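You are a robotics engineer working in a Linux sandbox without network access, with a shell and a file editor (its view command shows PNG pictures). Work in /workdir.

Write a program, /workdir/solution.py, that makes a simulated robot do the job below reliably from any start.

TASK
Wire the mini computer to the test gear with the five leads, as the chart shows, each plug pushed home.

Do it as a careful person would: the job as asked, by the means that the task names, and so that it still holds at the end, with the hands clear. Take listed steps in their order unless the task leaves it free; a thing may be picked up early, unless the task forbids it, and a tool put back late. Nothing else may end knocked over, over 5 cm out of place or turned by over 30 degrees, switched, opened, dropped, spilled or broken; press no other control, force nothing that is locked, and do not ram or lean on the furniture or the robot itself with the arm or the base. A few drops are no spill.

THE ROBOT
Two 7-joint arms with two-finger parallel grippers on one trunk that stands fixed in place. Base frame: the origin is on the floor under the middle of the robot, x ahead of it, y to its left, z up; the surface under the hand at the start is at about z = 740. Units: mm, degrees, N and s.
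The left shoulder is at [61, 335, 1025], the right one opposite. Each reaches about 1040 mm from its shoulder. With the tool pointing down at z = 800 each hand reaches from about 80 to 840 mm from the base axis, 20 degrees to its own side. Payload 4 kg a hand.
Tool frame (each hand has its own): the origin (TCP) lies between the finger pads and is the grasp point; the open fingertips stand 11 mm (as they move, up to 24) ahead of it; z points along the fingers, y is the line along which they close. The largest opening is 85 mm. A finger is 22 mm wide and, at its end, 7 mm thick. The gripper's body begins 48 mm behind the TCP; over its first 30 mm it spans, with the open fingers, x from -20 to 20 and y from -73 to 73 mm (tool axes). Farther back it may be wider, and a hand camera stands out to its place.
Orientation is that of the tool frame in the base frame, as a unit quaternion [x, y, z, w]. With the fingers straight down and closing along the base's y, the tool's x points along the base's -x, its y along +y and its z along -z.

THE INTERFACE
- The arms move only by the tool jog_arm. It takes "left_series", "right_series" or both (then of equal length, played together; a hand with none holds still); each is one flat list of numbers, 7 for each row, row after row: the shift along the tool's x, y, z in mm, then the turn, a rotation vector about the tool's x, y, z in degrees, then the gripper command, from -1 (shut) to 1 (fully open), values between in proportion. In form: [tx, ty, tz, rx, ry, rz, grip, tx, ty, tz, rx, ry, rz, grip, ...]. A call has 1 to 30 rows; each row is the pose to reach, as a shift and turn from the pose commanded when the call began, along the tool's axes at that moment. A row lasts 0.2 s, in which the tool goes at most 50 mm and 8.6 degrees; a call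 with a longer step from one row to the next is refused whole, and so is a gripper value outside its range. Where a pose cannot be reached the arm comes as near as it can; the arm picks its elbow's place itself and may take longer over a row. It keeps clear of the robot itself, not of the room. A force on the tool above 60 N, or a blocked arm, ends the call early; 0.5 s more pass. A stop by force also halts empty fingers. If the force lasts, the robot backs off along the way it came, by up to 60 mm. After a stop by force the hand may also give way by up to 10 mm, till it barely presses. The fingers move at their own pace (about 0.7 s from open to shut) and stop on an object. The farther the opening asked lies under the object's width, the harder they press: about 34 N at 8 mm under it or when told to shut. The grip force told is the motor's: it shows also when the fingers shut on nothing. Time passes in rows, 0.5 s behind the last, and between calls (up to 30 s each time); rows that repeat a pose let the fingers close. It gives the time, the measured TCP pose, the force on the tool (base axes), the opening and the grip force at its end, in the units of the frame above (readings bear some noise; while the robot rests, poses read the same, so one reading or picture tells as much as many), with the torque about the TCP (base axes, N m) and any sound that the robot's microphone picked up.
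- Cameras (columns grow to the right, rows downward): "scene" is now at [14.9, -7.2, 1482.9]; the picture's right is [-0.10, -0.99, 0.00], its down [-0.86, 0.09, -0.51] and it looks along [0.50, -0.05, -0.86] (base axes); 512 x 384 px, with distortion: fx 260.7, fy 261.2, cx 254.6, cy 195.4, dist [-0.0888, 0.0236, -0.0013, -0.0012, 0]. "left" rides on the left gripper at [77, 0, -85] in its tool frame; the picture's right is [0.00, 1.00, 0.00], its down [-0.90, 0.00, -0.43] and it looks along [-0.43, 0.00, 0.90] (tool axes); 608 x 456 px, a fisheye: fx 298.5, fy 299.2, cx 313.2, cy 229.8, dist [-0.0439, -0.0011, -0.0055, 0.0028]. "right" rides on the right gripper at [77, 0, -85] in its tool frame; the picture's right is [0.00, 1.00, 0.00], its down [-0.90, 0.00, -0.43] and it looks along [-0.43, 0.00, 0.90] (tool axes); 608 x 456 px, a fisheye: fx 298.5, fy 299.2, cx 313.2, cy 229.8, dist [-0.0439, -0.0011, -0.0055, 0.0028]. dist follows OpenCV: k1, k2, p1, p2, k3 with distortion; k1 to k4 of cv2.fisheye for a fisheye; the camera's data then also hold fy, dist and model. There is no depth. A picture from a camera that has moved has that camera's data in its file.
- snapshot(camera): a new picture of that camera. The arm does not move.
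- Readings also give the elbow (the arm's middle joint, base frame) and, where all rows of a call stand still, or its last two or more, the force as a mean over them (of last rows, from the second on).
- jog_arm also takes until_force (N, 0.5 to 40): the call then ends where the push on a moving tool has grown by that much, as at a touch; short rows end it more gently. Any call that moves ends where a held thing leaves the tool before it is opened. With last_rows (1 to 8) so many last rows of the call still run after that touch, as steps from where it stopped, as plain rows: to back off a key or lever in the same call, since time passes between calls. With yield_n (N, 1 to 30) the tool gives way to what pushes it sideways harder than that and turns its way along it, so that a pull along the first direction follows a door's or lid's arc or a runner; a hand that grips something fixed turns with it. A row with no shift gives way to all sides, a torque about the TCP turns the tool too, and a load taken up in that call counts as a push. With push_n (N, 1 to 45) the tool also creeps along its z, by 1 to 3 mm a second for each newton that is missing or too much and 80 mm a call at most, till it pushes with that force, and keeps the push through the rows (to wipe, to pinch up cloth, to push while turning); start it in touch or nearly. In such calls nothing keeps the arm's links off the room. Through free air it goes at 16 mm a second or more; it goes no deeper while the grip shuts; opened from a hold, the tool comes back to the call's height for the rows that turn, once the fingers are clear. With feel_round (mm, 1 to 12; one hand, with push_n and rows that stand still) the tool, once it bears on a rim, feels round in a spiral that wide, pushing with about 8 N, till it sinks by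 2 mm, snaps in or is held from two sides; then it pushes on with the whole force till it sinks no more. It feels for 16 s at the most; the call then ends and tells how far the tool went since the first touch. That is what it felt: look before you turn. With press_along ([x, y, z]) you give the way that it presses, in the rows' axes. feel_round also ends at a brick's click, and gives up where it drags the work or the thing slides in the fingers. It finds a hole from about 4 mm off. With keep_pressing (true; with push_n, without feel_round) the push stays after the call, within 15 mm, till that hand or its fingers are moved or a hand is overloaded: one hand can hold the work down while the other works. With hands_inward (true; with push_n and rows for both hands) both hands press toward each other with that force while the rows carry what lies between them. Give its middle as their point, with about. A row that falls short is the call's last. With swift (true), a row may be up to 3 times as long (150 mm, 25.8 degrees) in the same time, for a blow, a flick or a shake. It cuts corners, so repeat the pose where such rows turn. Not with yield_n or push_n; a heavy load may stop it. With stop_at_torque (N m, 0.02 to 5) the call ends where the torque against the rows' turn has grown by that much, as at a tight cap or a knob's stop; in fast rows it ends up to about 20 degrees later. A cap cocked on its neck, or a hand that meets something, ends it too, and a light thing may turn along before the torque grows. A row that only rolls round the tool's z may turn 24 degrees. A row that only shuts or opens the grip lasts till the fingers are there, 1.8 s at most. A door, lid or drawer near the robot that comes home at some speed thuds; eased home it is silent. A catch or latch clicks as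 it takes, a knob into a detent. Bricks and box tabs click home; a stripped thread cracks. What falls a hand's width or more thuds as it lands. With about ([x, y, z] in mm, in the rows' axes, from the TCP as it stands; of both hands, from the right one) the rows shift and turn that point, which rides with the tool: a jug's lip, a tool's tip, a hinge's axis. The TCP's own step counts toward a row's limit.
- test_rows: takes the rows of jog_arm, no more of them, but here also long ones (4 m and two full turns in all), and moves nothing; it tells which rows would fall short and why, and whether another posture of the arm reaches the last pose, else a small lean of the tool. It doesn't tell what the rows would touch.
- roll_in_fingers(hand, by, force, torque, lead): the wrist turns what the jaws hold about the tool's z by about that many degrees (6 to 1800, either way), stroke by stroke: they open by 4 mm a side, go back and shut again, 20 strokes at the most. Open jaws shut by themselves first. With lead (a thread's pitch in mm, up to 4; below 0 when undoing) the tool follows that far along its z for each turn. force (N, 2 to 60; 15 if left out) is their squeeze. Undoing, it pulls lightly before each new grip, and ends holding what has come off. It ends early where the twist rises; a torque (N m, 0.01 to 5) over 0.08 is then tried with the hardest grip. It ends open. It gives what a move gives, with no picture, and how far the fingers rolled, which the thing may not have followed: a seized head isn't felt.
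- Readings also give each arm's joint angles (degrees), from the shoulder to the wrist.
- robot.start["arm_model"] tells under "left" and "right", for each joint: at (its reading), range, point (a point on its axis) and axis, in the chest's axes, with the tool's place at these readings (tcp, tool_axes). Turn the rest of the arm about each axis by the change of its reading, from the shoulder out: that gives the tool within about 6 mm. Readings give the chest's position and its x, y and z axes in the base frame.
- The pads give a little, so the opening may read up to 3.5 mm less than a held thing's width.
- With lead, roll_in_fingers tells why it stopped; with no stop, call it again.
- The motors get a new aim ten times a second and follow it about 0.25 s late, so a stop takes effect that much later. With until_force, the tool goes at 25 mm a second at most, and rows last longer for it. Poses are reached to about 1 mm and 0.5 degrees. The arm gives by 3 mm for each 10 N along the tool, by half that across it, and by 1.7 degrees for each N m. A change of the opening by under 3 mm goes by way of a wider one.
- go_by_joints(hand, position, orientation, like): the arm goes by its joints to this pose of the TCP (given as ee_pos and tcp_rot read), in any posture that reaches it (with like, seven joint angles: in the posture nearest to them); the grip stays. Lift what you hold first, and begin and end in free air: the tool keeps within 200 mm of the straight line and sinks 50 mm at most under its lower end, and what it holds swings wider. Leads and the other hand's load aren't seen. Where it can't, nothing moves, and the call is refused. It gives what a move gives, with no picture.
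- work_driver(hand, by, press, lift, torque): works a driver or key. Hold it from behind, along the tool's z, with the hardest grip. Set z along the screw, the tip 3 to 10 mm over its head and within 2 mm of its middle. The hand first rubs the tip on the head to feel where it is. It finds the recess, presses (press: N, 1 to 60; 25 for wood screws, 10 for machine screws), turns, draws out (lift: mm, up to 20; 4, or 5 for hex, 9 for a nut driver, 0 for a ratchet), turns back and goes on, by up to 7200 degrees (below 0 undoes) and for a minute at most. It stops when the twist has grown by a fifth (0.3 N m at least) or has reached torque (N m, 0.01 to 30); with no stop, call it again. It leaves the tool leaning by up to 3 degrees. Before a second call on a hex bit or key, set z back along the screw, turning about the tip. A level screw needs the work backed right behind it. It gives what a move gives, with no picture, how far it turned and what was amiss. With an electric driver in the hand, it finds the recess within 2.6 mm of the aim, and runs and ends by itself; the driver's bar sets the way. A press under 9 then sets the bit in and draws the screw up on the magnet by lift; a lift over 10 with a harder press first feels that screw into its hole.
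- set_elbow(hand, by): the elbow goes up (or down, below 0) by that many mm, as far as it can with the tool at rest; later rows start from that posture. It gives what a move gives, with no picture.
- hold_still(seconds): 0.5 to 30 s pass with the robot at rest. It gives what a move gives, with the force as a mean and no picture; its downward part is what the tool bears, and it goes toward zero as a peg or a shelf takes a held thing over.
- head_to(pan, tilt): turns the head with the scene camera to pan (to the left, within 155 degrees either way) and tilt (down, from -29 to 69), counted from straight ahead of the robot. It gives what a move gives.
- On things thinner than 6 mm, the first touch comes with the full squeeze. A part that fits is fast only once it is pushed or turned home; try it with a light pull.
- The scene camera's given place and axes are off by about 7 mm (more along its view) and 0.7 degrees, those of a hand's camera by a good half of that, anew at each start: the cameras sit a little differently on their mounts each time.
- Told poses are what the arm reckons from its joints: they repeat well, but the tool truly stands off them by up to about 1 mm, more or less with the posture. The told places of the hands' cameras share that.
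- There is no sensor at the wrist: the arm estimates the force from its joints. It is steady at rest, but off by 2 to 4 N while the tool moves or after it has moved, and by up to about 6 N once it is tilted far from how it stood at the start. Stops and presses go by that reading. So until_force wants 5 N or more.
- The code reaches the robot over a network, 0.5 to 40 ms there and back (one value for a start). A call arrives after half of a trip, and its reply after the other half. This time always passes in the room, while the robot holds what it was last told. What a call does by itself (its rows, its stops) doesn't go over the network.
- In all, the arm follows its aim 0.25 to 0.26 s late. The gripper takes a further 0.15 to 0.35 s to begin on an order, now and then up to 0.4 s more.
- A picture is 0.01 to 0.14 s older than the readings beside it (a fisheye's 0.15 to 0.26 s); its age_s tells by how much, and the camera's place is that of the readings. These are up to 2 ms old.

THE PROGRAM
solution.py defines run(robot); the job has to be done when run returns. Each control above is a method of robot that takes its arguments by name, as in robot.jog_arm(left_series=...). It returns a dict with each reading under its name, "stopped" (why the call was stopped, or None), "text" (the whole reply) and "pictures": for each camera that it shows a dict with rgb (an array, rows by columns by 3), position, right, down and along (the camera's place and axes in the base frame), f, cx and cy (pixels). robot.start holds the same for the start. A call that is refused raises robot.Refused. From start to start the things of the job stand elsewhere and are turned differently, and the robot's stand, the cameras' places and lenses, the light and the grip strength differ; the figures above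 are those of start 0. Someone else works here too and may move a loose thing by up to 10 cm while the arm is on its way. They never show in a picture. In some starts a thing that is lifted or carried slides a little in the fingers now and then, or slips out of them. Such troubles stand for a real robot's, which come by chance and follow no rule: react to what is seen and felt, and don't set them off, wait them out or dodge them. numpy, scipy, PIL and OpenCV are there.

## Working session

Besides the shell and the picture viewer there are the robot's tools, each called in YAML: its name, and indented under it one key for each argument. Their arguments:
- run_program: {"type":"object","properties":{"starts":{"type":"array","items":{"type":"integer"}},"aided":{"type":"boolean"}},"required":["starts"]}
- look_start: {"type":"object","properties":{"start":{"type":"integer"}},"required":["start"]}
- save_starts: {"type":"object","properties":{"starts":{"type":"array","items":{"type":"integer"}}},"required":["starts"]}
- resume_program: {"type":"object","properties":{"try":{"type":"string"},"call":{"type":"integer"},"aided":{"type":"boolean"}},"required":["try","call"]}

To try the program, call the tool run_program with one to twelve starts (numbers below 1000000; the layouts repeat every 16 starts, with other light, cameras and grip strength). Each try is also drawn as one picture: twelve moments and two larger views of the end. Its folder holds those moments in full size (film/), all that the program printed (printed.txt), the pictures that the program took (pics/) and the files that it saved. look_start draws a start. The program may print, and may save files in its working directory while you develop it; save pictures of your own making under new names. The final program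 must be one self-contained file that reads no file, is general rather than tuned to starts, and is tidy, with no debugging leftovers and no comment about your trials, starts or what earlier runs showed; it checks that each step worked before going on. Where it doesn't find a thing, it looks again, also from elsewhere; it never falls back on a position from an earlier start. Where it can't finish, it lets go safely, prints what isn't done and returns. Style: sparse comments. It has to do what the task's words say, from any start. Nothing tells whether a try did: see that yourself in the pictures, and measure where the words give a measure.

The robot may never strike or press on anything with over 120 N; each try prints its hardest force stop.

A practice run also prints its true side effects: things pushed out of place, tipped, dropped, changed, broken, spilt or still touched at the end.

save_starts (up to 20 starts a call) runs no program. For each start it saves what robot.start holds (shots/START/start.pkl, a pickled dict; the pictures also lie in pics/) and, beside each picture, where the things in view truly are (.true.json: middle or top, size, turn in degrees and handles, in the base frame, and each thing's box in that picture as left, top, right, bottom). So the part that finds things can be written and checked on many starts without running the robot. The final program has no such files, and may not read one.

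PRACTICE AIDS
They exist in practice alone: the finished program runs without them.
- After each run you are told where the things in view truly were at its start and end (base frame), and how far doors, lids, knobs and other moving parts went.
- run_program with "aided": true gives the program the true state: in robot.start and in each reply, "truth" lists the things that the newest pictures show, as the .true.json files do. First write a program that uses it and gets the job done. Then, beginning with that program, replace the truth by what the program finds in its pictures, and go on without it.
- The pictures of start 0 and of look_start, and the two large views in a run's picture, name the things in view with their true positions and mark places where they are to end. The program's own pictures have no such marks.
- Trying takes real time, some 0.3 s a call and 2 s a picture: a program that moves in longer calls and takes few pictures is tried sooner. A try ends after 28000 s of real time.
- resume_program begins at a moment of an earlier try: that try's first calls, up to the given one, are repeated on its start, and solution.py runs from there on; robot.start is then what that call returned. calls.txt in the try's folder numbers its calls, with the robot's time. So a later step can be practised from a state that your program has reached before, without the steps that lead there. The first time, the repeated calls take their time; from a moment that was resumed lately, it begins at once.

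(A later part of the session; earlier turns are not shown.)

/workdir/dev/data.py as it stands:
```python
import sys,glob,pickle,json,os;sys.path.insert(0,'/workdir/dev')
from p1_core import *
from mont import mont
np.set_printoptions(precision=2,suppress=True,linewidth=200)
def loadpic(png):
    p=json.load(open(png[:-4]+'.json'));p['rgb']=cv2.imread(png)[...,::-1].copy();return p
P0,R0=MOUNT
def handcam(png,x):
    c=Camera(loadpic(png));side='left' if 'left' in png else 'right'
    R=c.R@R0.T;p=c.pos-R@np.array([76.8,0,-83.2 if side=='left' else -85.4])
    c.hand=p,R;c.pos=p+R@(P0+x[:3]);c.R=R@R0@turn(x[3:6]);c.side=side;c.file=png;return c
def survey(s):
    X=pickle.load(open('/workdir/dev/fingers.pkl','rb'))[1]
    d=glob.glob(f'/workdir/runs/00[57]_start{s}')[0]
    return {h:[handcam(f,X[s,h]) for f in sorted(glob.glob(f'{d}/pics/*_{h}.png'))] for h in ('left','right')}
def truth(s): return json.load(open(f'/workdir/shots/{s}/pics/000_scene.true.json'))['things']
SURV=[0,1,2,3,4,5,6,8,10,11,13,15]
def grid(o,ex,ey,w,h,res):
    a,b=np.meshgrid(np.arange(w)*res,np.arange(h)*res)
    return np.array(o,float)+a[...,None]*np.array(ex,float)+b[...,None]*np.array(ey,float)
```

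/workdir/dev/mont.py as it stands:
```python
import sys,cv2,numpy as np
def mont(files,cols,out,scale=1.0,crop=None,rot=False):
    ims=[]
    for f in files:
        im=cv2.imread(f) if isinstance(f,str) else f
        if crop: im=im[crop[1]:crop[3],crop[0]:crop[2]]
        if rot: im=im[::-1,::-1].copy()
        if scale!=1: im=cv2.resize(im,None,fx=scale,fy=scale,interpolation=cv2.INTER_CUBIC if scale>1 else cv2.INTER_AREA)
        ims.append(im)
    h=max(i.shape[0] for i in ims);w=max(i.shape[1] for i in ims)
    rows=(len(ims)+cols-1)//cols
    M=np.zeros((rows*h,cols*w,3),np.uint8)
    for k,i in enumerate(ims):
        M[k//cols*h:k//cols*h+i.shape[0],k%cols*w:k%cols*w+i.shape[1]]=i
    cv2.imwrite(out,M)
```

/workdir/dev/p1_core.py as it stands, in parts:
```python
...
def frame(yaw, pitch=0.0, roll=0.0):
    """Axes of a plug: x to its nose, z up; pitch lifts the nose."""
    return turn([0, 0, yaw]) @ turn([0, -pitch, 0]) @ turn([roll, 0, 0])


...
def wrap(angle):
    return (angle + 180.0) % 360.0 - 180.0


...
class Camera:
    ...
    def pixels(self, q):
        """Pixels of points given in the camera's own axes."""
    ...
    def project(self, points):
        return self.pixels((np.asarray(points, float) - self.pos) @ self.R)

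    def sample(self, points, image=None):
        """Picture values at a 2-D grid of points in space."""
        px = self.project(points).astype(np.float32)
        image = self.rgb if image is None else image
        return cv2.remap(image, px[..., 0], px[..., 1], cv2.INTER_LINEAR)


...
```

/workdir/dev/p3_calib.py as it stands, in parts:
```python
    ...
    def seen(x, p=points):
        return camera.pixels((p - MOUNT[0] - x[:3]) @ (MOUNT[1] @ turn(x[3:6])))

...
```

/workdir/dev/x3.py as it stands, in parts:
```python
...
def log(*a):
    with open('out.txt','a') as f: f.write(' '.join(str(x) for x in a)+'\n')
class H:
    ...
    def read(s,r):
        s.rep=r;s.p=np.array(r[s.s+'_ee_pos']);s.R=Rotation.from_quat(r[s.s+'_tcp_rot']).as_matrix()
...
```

```bash
cd /workdir; cut -c1-330 runs/010_start0/out.txt | sed 's/; the commanded.*//; s/stopped in row . (left hand)//; s/the left tool went since the//'
```

```text
stand (0, 0) t 73.7 p [452.8 -58.7 797.6] rot [-179.88    9.98  179.99] F [-0.4, 0.7, 1.4] M [-0.09, 0.07, 0.14] w 17.1 []
feel about t 80.3 p [463.1 -58.4 800.4] rot [-179.79    8.95 -179.79] F [-1.8, 0.9, 0.7] M [-0.09, -0.19, 0.04] w 16.8 [' first touch: [9.0, 0.8, 3.2]', 'heard: snap', ': it sank and bears again, or is held from two sides
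out t 82.9 p [439.3 -58.6 800.6] rot [-179.79    8.95 -179.79] F [0.3, 1.2, -0.2] M [-0.09, -0.1, 0.07] w 16.8 ['heard: pop']
stand (2, 3) t 89.4 p [452.6 -56.8 800.8] rot [-179.78    9.98 -179.9 ] F [0.0, 0.8, 0.2] M [-0.02, -0.09, 0.07] w 16.8 []
feel about t 92.5 p [462.3 -58.1 800.2] rot [-179.55    9.4  -179.92] F [-1.5, 0.2, 0.6] M [0.08, -0.25, -0.08] w 16.8 [' first touch: [7.2, -0.5, 0.1]', 'heard: snap', ': it sank and bears again, or is held from two sides
out t 95.0 p [438.7 -58.5 800.4] rot [-179.55    9.4  -179.92] F [-0.8, 0.8, 0.4] M [0.05, -0.21, -0.07] w 16.8 ['heard: pop']
stand (-2, 5) t 101.5 p [452.8 -60.  801.7] rot [-179.89    9.87 -179.89] F [0.8, 0.6, 0.8] M [-0.05, 0.15, -0.12] w 16.8 []
feel about t 107.1 p [462.  -58.5 800.3] rot [-179.79    9.4  -179.79] F [-1.0, 0.4, 1.1] M [0.12, -0.16, 0.01] w 16.8 [' first touch: [7.9, 2.4, -1.3]', 'heard: snap', ': it sank and bears again, or is held from two sides
out t 109.6 p [437.8 -58.2 800. ] rot [-179.79    9.52 -179.79] F [-0.1, 0.8, -0.3] M [0.0, 0.0, 0.08] w 16.8 ['heard: pop']
stand (-3, 1) t 116.1 p [452.4 -62.5 798.8] rot [-179.79    9.87 -179.79] F [0.6, 0.9, 0.1] M [-0.22, 0.03, 0.04] w 16.8 []
feel about t 125.0 p [463.  -58.6 800.3] rot [-179.79    9.06 -179.79] F [-0.5, -0.5, 0.7] M [0.01, -0.09, 0.09] w 16.8 [' first touch: [9.1, 3.7, 1.5]', 'heard: snap', ': it sank and bears again, or is held from two sides
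out t 127.5 p [438.9 -58.7 800.2] rot [-179.79    9.06 -179.79] F [-0.2, 0.3, 0.3] M [-0.1, 0.08, -0.17] w 16.8 ['heard: pop']
stand (0, 3) t 134.0 p [451.7 -59.3 799.7] rot [-179.79    9.76 -179.79] F [-0.6, -0.3, 0.3] M [0.23, 0.02, 0.05] w 16.8 []
push t 136.6 p [458.9 -58.7 800.4] rot [-179.71    9.18 -179.33] F [-12.2, 3.8, 4.2] M [0.12, -0.05, 0.19] w 16.8 []
stand (0, 2) t 145.8 p [452.  -57.8 799.4] rot [-179.85   10.33  179.64] F [-1.1, 0.9, 1.0] M [-0.08, -0.03, 0.09] w 16.8 []
push t 148.3 p [458.8 -58.3 800.2] rot [-179.64    9.76  179.85] F [-11.5, 2.4, 6.3] M [0.05, 0.1, 0.11] w 16.8 []
stand (0, 4) t 157.6 p [452.7 -58.8 801. ] rot [-179.79    9.76 -179.79] F [-0.3, 2.0, 0.0] M [-0.22, 0.05, -0.05] w 16.8 []
push t 160.1 p [461.2 -58.7 800.9] rot [-179.68    9.18 -179.68] F [-8.8, 2.7, 0.1] M [-0.28, 0.25, 0.01] w 16.8 []
stand (1, 3) t 169.3 p [452.3 -58.2 800.8] rot [-179.97    9.76  179.65] F [-0.5, 0.9, -1.0] M [-0.01, -0.12, -0.03] w 16.8 []
push t 171.8 p [458.8 -58.5 800.6] rot [-179.76    9.17  179.87] F [-11.5, 3.0, 3.5] M [0.05, -0.14, 0.01] w 16.8 []
stand (-1, 3) t 181.3 p [452.  -59.9 799.8] rot [-179.9    10.33 -179.78] F [0.2, 1.0, -0.1] M [-0.03, 0.02, -0.21] w 16.8 []
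push t 183.8 p [454.3 -61.2 798.8] rot [-179.56    9.4  -179.81] F [-11.4, 1.6, 1.4] M [-0.05, 0.33, -0.22] w 16.8 []
stand (0, 1) t 190.8 p [452.7 -58.6 798.7] rot [-179.9     9.76 -179.78] F [0.6, -0.3, -0.5] M [0.06, 0.06, -0.08] w 16.8 []
push t 193.4 p [461.9 -58.5 799.8] rot [-179.91    9.4  -179.66] F [-8.7, 3.9, 4.6] M [-0.26, 0.19, -0.04] w 16.8 ['heard: snap']
stand (0, 5) t 202.6 p [452.3 -58.2 803. ] rot [-179.87    9.87  179.87] F [-1.4, 0.5, 1.5] M [-0.11, -0.09, 0.08] w 16.8 []
push t 205.2 p [458.9 -58.4 800.7] rot [-179.66    9.18 -179.91] F [-10.3, 2.6, 2.1] M [-0.16, 0.2, 0.05] w 16.8 []
stand (2, 3) t 212.1 p [452.4 -56.2 800.5] rot [ 179.97    9.98 -179.65] F [-0.5, 0.5, 1.5] M [0.06, -0.09, -0.01] w 16.8 []
push t 214.6 p [461.7 -58.2 800.5] rot [-179.79    9.52 -179.79] F [-8.5, 1.4, 2.7] M [-0.14, 0.1, -0.02] w 16.8 ['heard: snap']
stand (-2, 3) t 223.9 p [453.2 -60.2 800. ] rot [-179.63    9.98  179.74] F [1.4, -0.1, 0.2] M [0.18, 0.16, -0.13] w 16.8 []
push t 226.4 p [454.8 -61.1 799. ] rot [-179.18    9.06  179.82] F [-12.3, 2.2, 3.1] M [0.13, 0.36, -0.16] w 16.8 []
stand t 232.3 p [452.1 -58.6 800.3] rot [ 179.99    9.98 -179.88] F [0.1, 1.7, 0.1] M [0.0, -0.06, -0.09] w 16.8 []
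feel t 240.6 p [462.2 -58.7 800.7] rot [-179.9     9.06 -179.78] F [0.4, 0.7, 1.4] M [-0.01, 0.13, 0.08] w 16.8 [' first touch: [5.8, 0.2, 0.2]', 'heard: snap', ': it sank and bears again, or is held from two sides
open t 242.6 p [462.2 -58.7 800.7] rot [-179.9     9.06 -179.78] F [0.3, 0.8, 0.8] M [-0.05, 0.14, 0.08] w 25.9 []
up t 244.1 p [462.7 -58.3 850.9] rot [-179.89    9.06 -179.89] F [-0.1, 1.8, -0.9] M [-0.11, 0.0, 0.08] w 25.9 []
```

```bash
cd /workdir; python3 -c "
import sys,glob;sys.path.insert(0,'dev')
from mont import *
f=sorted(glob.glob('runs/010_start0/pics/*_left.png'))[-1];print(f)
mont([f],1,'view/a.png',rot=True,scale=2)
"
```

```text
runs/010_start0/pics/168_left.png
```

View /workdir/view/a.png

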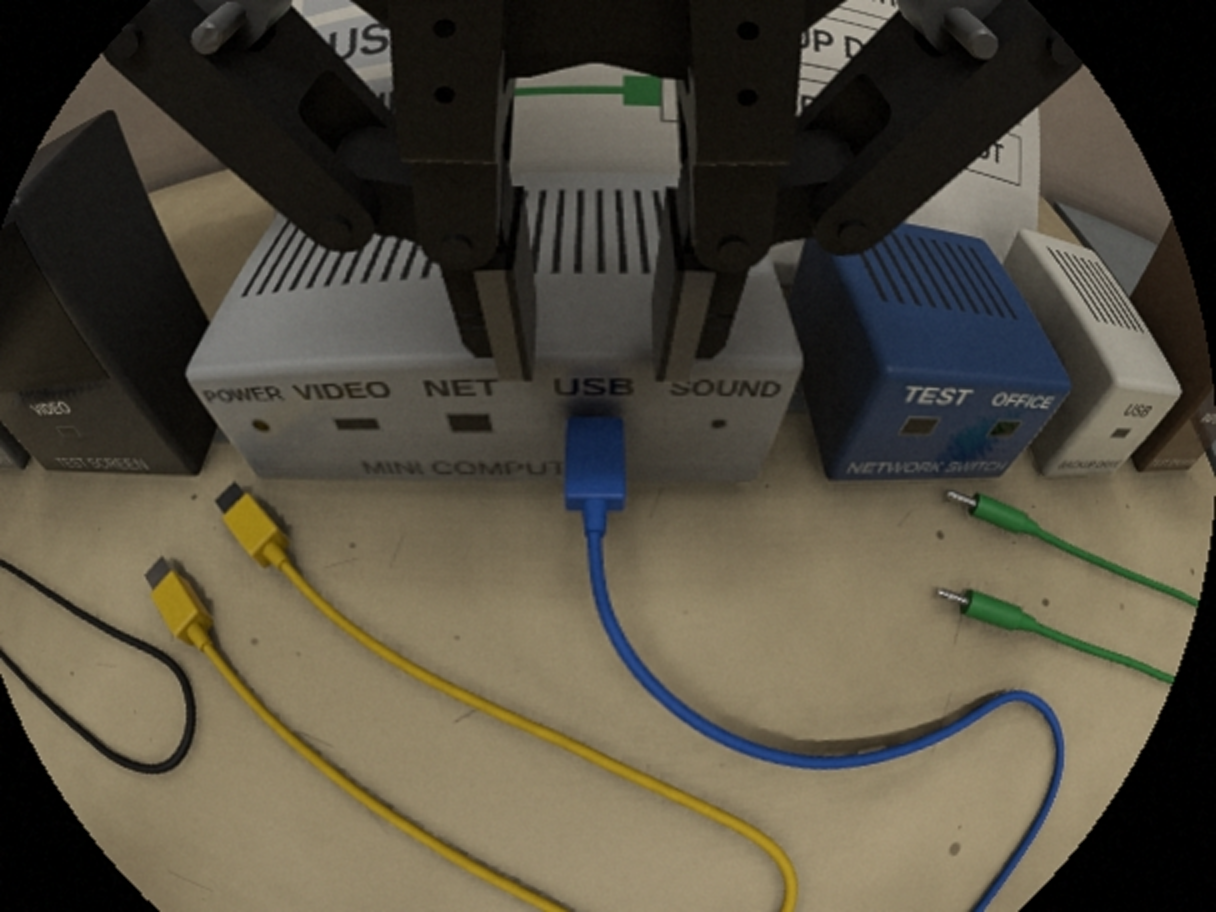

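```bash
cd /workdir; cat > dev/t9.py <<'EOF'
from data import *
ims=[]
for s in range(16):
    T=truth(s);ch=[t for t in T if 'chart' in t['name']][0]['centre']
    c=Camera(loadpic(f'/workdir/shots/{s}/pics/000_scene.png'))
    print(s,ch[:2],' | '.join('%s %d,%d,%d h%d'%(t['name'][:3],*t['centre'][:2],t['centre'][2]-740,wrap(t['yaw']+90)) for t in T if 'plug' in t['name']))
for s in SURV:
    V=survey(s);ch=[t for t in truth(s) if 'chart' in t['name']][0]['centre']
    x0=ch[0]-208
    g=grid([x0+40,560,744],[0,-1,0],[-1,0,0],640,210,1.6)
    a=V['left'][1].sample(g);b=V['right'][1].sample(g)
    ym=(V['left'][1].pos[1]+V['right'][1].pos[1])/2
    im=np.where((g[...,1]>ym)[...,None],a,b)[...,::-1].copy()
    cv2.putText(im,str(s),(5,20),0,.7,(0,0,255),2);ims.append(im)
mont(ims,2,'/workdir/view/a.png')
EOF
cd dev; python3 t9.py
```

```text
0 [690.0, -105.0] bla 381,303,5 h91 | bla 425,304,5 h91 | pur 261,197,5 h63 | pur 300,177,5 h63 | yel 425,96,6 h52 | yel 459,69,6 h52 | blu 251,-68,4 h86 | blu 295,-70,4 h86 | gre 425,-202,5 h67 | gre 466,-220,5 h67
1 [740.0, 45.0] bla 348,524,5 h73 | bla 390,511,5 h73 | pur 318,305,5 h73 | pur 360,292,5 h73 | yel 473,228,6 h62 | yel 512,207,6 h62 | blu 305,72,4 h70 | blu 347,57,4 h70 | gre 447,-119,5 h79 | gre 490,-127,5 h79
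2 [686.0, -59.0] bla 349,287,5 h111 | bla 390,302,5 h110 | pur 250,228,5 h74 | pur 293,216,5 h74 | yel 400,55,6 h99 | yel 446,48,6 h104 | blu 261,-103,4 h127 | blu 296,-77,4 h121 | gre 410,-139,5 h88 | gre 438,-135,6 h96
3 [692.0, -74.0] bla 403,394,5 h117 | bla 442,413,5 h117 | pur 250,247,5 h108 | pur 292,260,5 h108 | yel 396,29,6 h119 | yel 434,51,6 h119 | blu 272,-74,4 h79 | blu 315,-83,4 h79 | gre 370,-149,5 h60 | gre 408,-171,5 h60
4 [690.0, -105.0] bla 423,220,5 h114 | bla 463,238,5 h114 | pur 249,86,5 h119 | pur 288,108,5 h119 | yel 403,-20,6 h126 | yel 439,7,6 h128 | blu 278,-191,4 h124 | blu 314,-167,4 h124 | gre 431,-110,5 h117 | gre 449,-88,7 h115
5 [690.0, -73.0] bla 353,276,5 h113 | bla 393,293,5 h113 | pur 238,268,5 h96 | pur 282,272,5 h96 | yel 340,18,6 h73 | yel 382,9,6 h72 | blu 240,-56,4 h105 | blu 273,-52,5 h112 | gre 425,-140,5 h-105 | gre 463,-165,5 h-131
6 [739.0, 53.0] bla 456,331,5 h85 | bla 500,327,5 h85 | pur 325,324,5 h92 | pur 369,325,5 h92 | yel 445,35,6 h119 | yel 483,56,6 h119 | blu 375,-68,4 h82 | blu 419,-76,5 h83 | gre 478,-220,5 h88 | gre 522,-221,5 h88
7 [690.0, -55.0] bla 417,395,5 h57 | bla 454,371,5 h57 | pur 266,251,5 h84 | pur 310,246,5 h84 | yel 363,56,6 h108 | yel 405,70,6 h108 | blu 246,-122,4 h93 | blu 290,-120,4 h93 | gre 376,-180,5 h113 | gre 416,-163,5 h113
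8 [735.0, -122.0] bla 457,368,5 h88 | bla 501,367,5 h88 | pur 355,92,5 h68 | pur 396,75,5 h68 | yel 454,-52,7 h104 | yel 496,-41,6 h104 | blu 328,-114,4 h69 | blu 370,-130,4 h69 | gre 397,-236,5 h126 | gre 433,-210,5 h126
9 [690.0, -54.0] bla 322,374,5 h108 | bla 363,387,5 h108 | pur 251,223,5 h92 | pur 295,224,5 h92 | yel 422,94,6 h62 | yel 461,73,6 h62 | blu 259,-52,4 h65 | blu 299,-71,4 h65 | gre 328,-174,5 h72 | gre 370,-188,5 h72
10 [690.0, -55.0] bla 432,370,5 h54 | bla 467,345,5 h54 | pur 255,133,5 h117 | pur 294,153,5 h117 | yel 430,86,6 h101 | yel 473,95,6 h101 | blu 296,-128,4 h65 | blu 336,-146,4 h65 | gre 424,-100,5 h91 | gre 468,-99,5 h92
11 [788.0, -129.0] bla 524,346,5 h108 | bla 566,359,5 h108 | pur 348,248,5 h63 | pur 387,228,5 h63 | yel 433,-25,6 h121 | yel 470,-3,6 h121 | blu 375,-127,4 h64 | blu 414,-146,4 h64 | gre 438,-256,5 h122 | gre 475,-232,5 h122
12 [690.0, -55.0] bla 381,355,5 h120 | bla 419,377,5 h120 | pur 322,276,5 h87 | pur 366,273,5 h87 | yel 409,69,6 h78 | yel 452,60,6 h78 | blu 258,-54,4 h97 | blu 301,-49,4 h97 | gre 335,-206,5 h86 | gre 379,-209,5 h86
13 [690.0, -55.0] bla 295,357,5 h59 | bla 333,334,5 h59 | pur 252,220,5 h76 | pur 295,209,5 h76 | yel 408,87,6 h85 | yel 452,83,6 h85 | blu 251,-112,4 h95 | blu 295,-108,4 h95 | gre 433,-90,5 h71 | gre 475,-105,5 h71Traceback (most recent call last):
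  File "/workdir/dev/t9.py", line 4, in <module>
    T=truth(s);ch=[t for t in T if 'chart' in t['name']][0]['centre']
                  ~~~~~~~~~~~~~~~~~~~~~~~~~~~~~~~~~~~~~~^^^
IndexError: list index out of range
```

View /workdir/view/a.png

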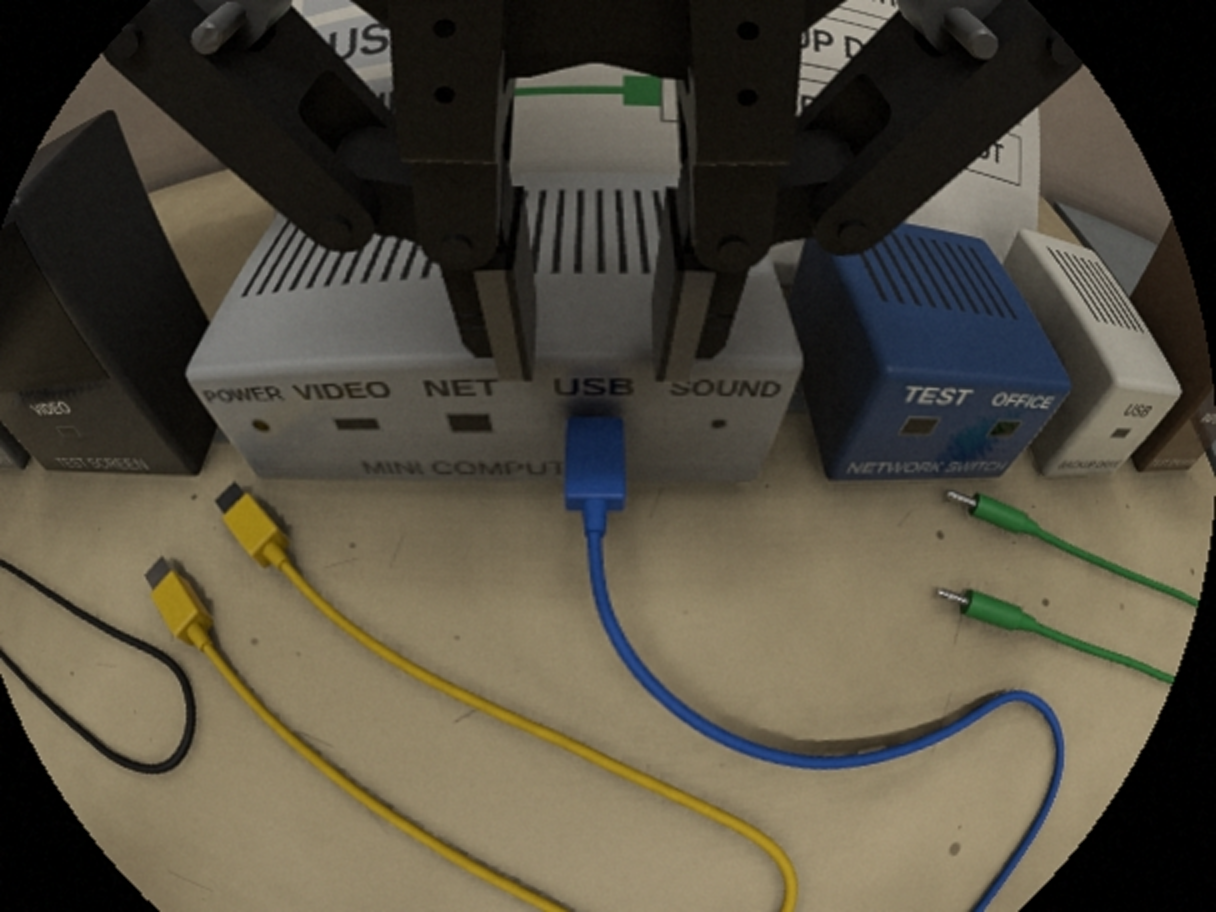

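```bash
cd /workdir; cat > dev/t9.py <<'EOF'
from data import *
ims=[]
for s in SURV:
    V=survey(s);x0=V['left'][1].hand[0][0]+80
    g=grid([x0+40,560,744],[0,-1,0],[-1,0,0],640,210,1.6)
    a=V['left'][1].sample(g);b=V['right'][1].sample(g)
    ym=(V['left'][1].pos[1]+V['right'][1].pos[1])/2
    im=np.where((g[...,1]>ym)[...,None],a,b)[...,::-1].copy()
    cv2.putText(im,str(s),(5,20),0,.7,(0,0,255),2);ims.append(im)
mont(ims,2,'/workdir/view/a.png')
EOF
cd dev; python3 t9.py
```

```text
(no output)
```

View /workdir/view/a.png

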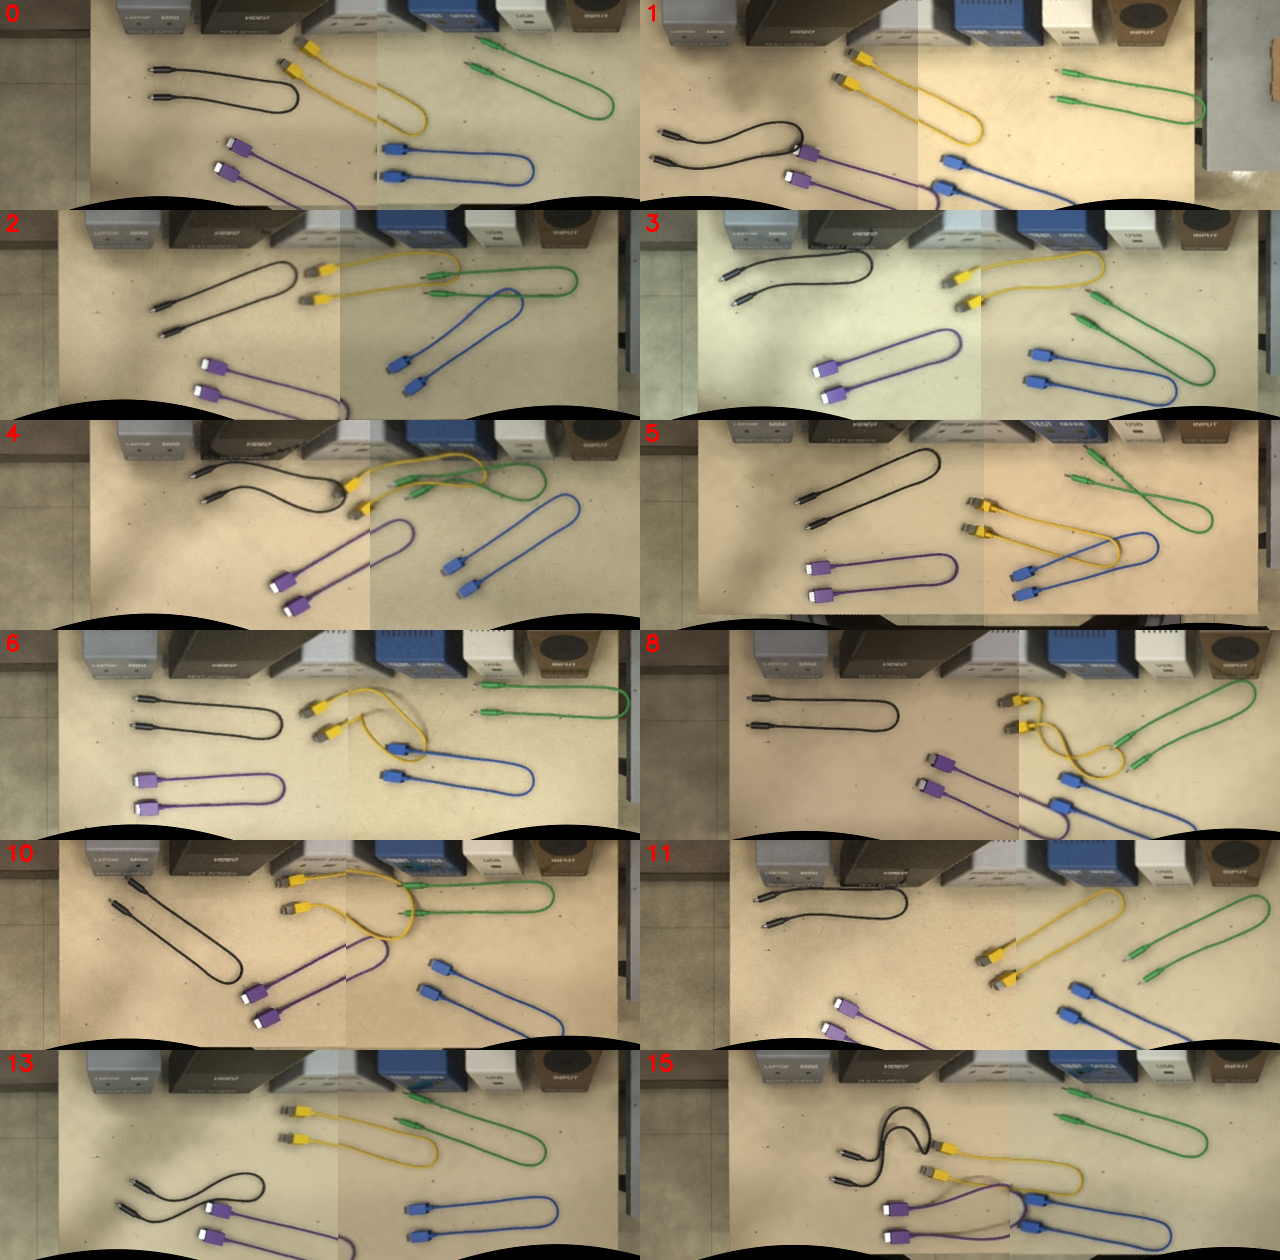

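```bash
cd /workdir; python3 - <<'EOF'
s=open('dev/p1_core.py').read()
s=s.replace('''    def sample(self, points, image=None):''','''    def sees(self, points, margin=0.0):
        """Which points fall inside the picture and, for a fisheye, inside its bright circle."""
        q = (np.asarray(points, float) - self.pos) @ self.R
        px = self.pixels(q)
        inside = ((px > margin) & (px < np.array(self.rgb.shape[1::-1]) - 1 - margin)).all(-1)
        return inside & (q[..., 2] > 0.55 * np.linalg.norm(q, axis=-1))

    def sample(self, points, image=None):''')
open('dev/p1_core.py','w').write(s)
EOF
cat > dev/t10.py <<'EOF'
from data import *
DIM={'black':(11,11,28,9),'purple':(21,11,30,9),'yellow':(15,13,23,14),'blue':(17,9,27,10),'green':(10,10,26,14)}
best={k:[] for k in DIM}
for s in SURV:
    V=survey(s)
    for t in truth(s):
        if 'plug' not in t['name']:continue
        k=t['name'].split()[0];p=np.array(t['centre'],float)
        for c in V['left'][1:]+V['right'][1:]:
            if c.sees(p,40) and c.project(p)[1]<250: best[k].append((np.linalg.norm(c.pos-p),s,c,p))
ims=[]
for k in DIM:
    b=sorted(best[k],key=lambda x:x[0]);seen=set();n=0
    for d,s,c,p in b:
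        if s in seen:continue
        seen.add(s);u=c.project(p).astype(int);r=int(32*298/d)
        im=cv2.getRectSubPix(c.rgb,(2*r,2*r),tuple(map(float,u)))[::-1,::-1,::-1]
        ims.append(cv2.resize(im,(210,210),interpolation=cv2.INTER_CUBIC));n+=1
        if n==6:break
mont(ims,6,'/workdir/view/a.png')
EOF
cd dev; python3 t10.py
```

```text
(no output)
```

View /workdir/view/a.png

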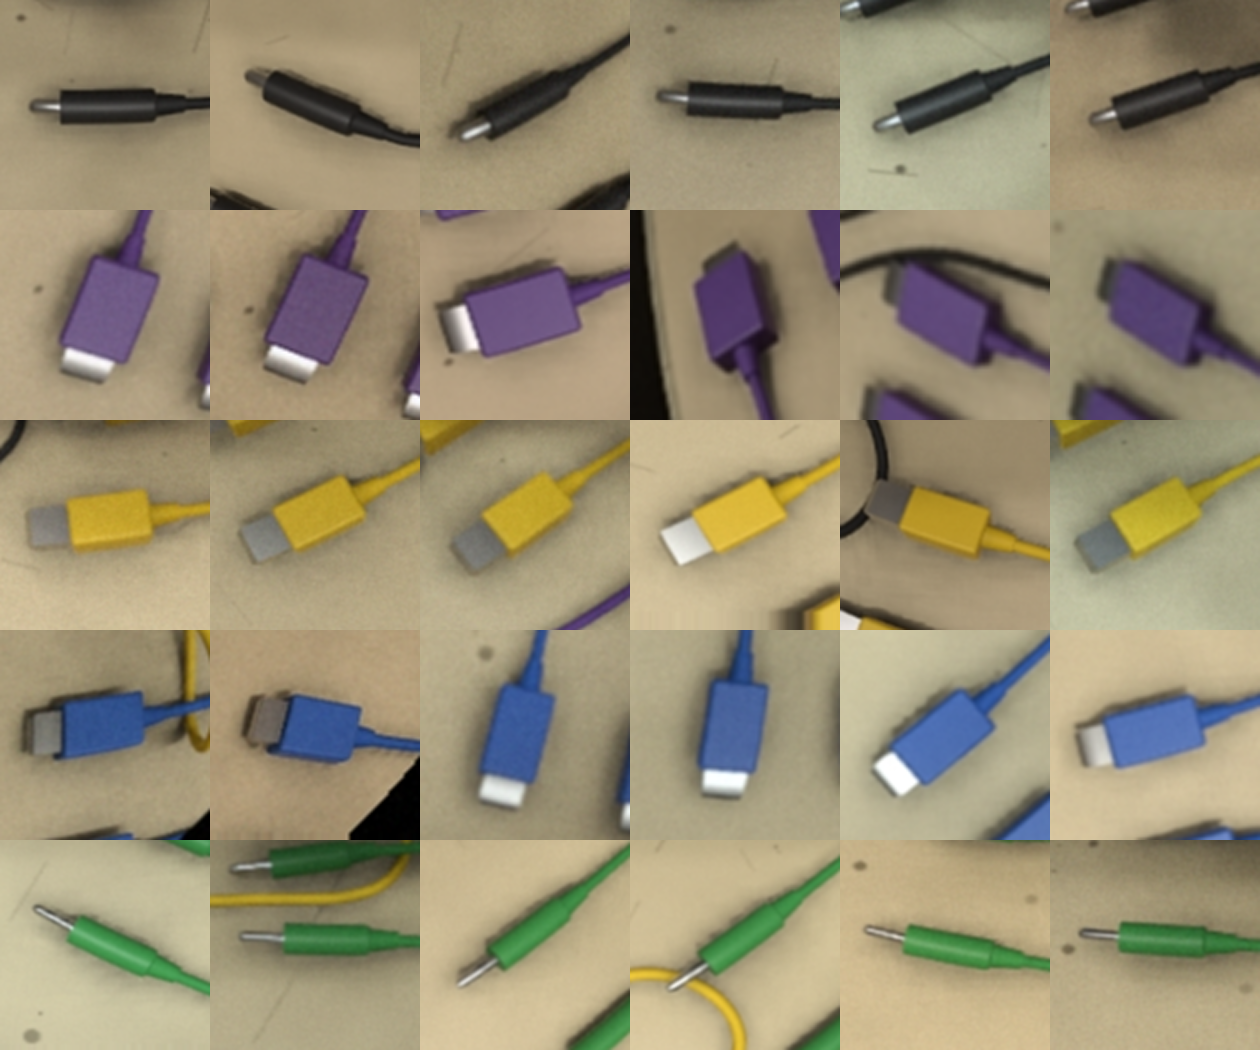

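```bash
cd /workdir; cat > dev/t11.py <<'EOF'
from data import *
DIM={'black':(11,11,28,9),'purple':(21,11,30,9),'yellow':(15,13,23,14),'blue':(17,9,27,10),'green':(10,10,26,14)}
COL={'black':(0,0,0),'purple':(160,0,160),'yellow':(0,180,220),'blue':(255,80,0),'green':(0,160,0),'table':(150,150,200)}
S={k:[] for k in COL};W=[]
for s in SURV:
    V=survey(s);x0=V['left'][1].hand[0][0]+80;y0=V['left'][1].hand[0][1]-330
    for c in V['left'][1:]+V['right'][1:]:
        g=grid([x0-20,y0+420,740],[0,-1,0],[-1,0,0],170,50,5)
        ok=c.sees(g,5)&(c.project(g)[...,1]<250)
        v=c.sample(g)[ok].astype(float);t=np.median(v,0);W.append(t)
        S['table']+=list(v[::60]/t)
        for th in truth(s):
            if 'plug' not in th['name']:continue
            k=th['name'].split()[0];p=np.array(th['centre'],float)
            if not(c.sees(p,10) and c.project(p)[1]<250):continue
            F=frame(th['yaw']+90);q=p+np.array([[[-5,0,0],[0,0,0],[3,0,2],[-3,0,2]]])@F.T
            S[k]+=list(c.sample(q)[0]/t)
W=np.array(W);print(np.percentile(W,[0,5,50,95,100],axis=0))
im=np.full((700,1400,3),255,np.uint8)
for k in S:
    n=np.log(np.array(S[k])+.03);a=n[:,0]-n[:,1];b=n[:,2]-n[:,1];l=n.mean(1)
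    print(k,len(n),np.percentile(a,[1,5,50,95,99]),np.percentile(b,[1,5,50,95,99]),np.percentile(np.exp(n.max(1)),[1,5,50,95,99]))
    for x,y,z in zip(a,b,n.max(1)):
        cv2.circle(im,(int(350+x*220),int(350-y*200)),2,COL[k],-1)
        cv2.circle(im,(int(750+np.hypot(x,y)*300),int(200-z*200)),2,COL[k],-1)
for v in (-1,0,1):cv2.line(im,(350+v*220,0),(350+v*220,700),(200,200,200));cv2.line(im,(0,350+v*200),(700,350+v*200),(200,200,200))
cv2.imwrite('/workdir/view/a.png',im)
EOF
cd dev; python3 t11.py
```

```text
[[138.   126.    95.  ]
 [148.   134.   103.  ]
 [166.   153.   120.  ]
 [205.   186.   147.45]
 [242.   218.   175.  ]]
black 452 [-0.11 -0.09 -0.06 -0.    0.02] [0.05 0.11 0.18 0.22 0.25] [0.23 0.25 0.42 0.66 0.73]
purple 284 [0.06 0.09 0.17 0.26 0.29] [0.48 0.57 0.73 0.86 0.88] [0.77 0.86 1.03 1.19 1.21]
yellow 1008 [0.06 0.08 0.09 0.12 0.14] [-1.43 -1.31 -1.13 -0.85 -0.67] [0.75 0.87 1.17 1.31 1.37]
blue 452 [-0.57 -0.53 -0.41 -0.3  -0.29] [0.57 0.6  0.69 0.77 0.8 ] [1.08 1.14 1.28 1.43 1.48]
green 908 [-0.85 -0.82 -0.71 -0.54 -0.08] [-0.67 -0.44 -0.35 -0.22 -0.17] [0.59 0.7  0.87 1.01 1.08]
table 10596 [-0.55 -0.06 -0.    0.03  0.1 ] [-0.84 -0.13  0.    0.09  0.59] [0.29 0.59 1.04 1.23 1.32]
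```

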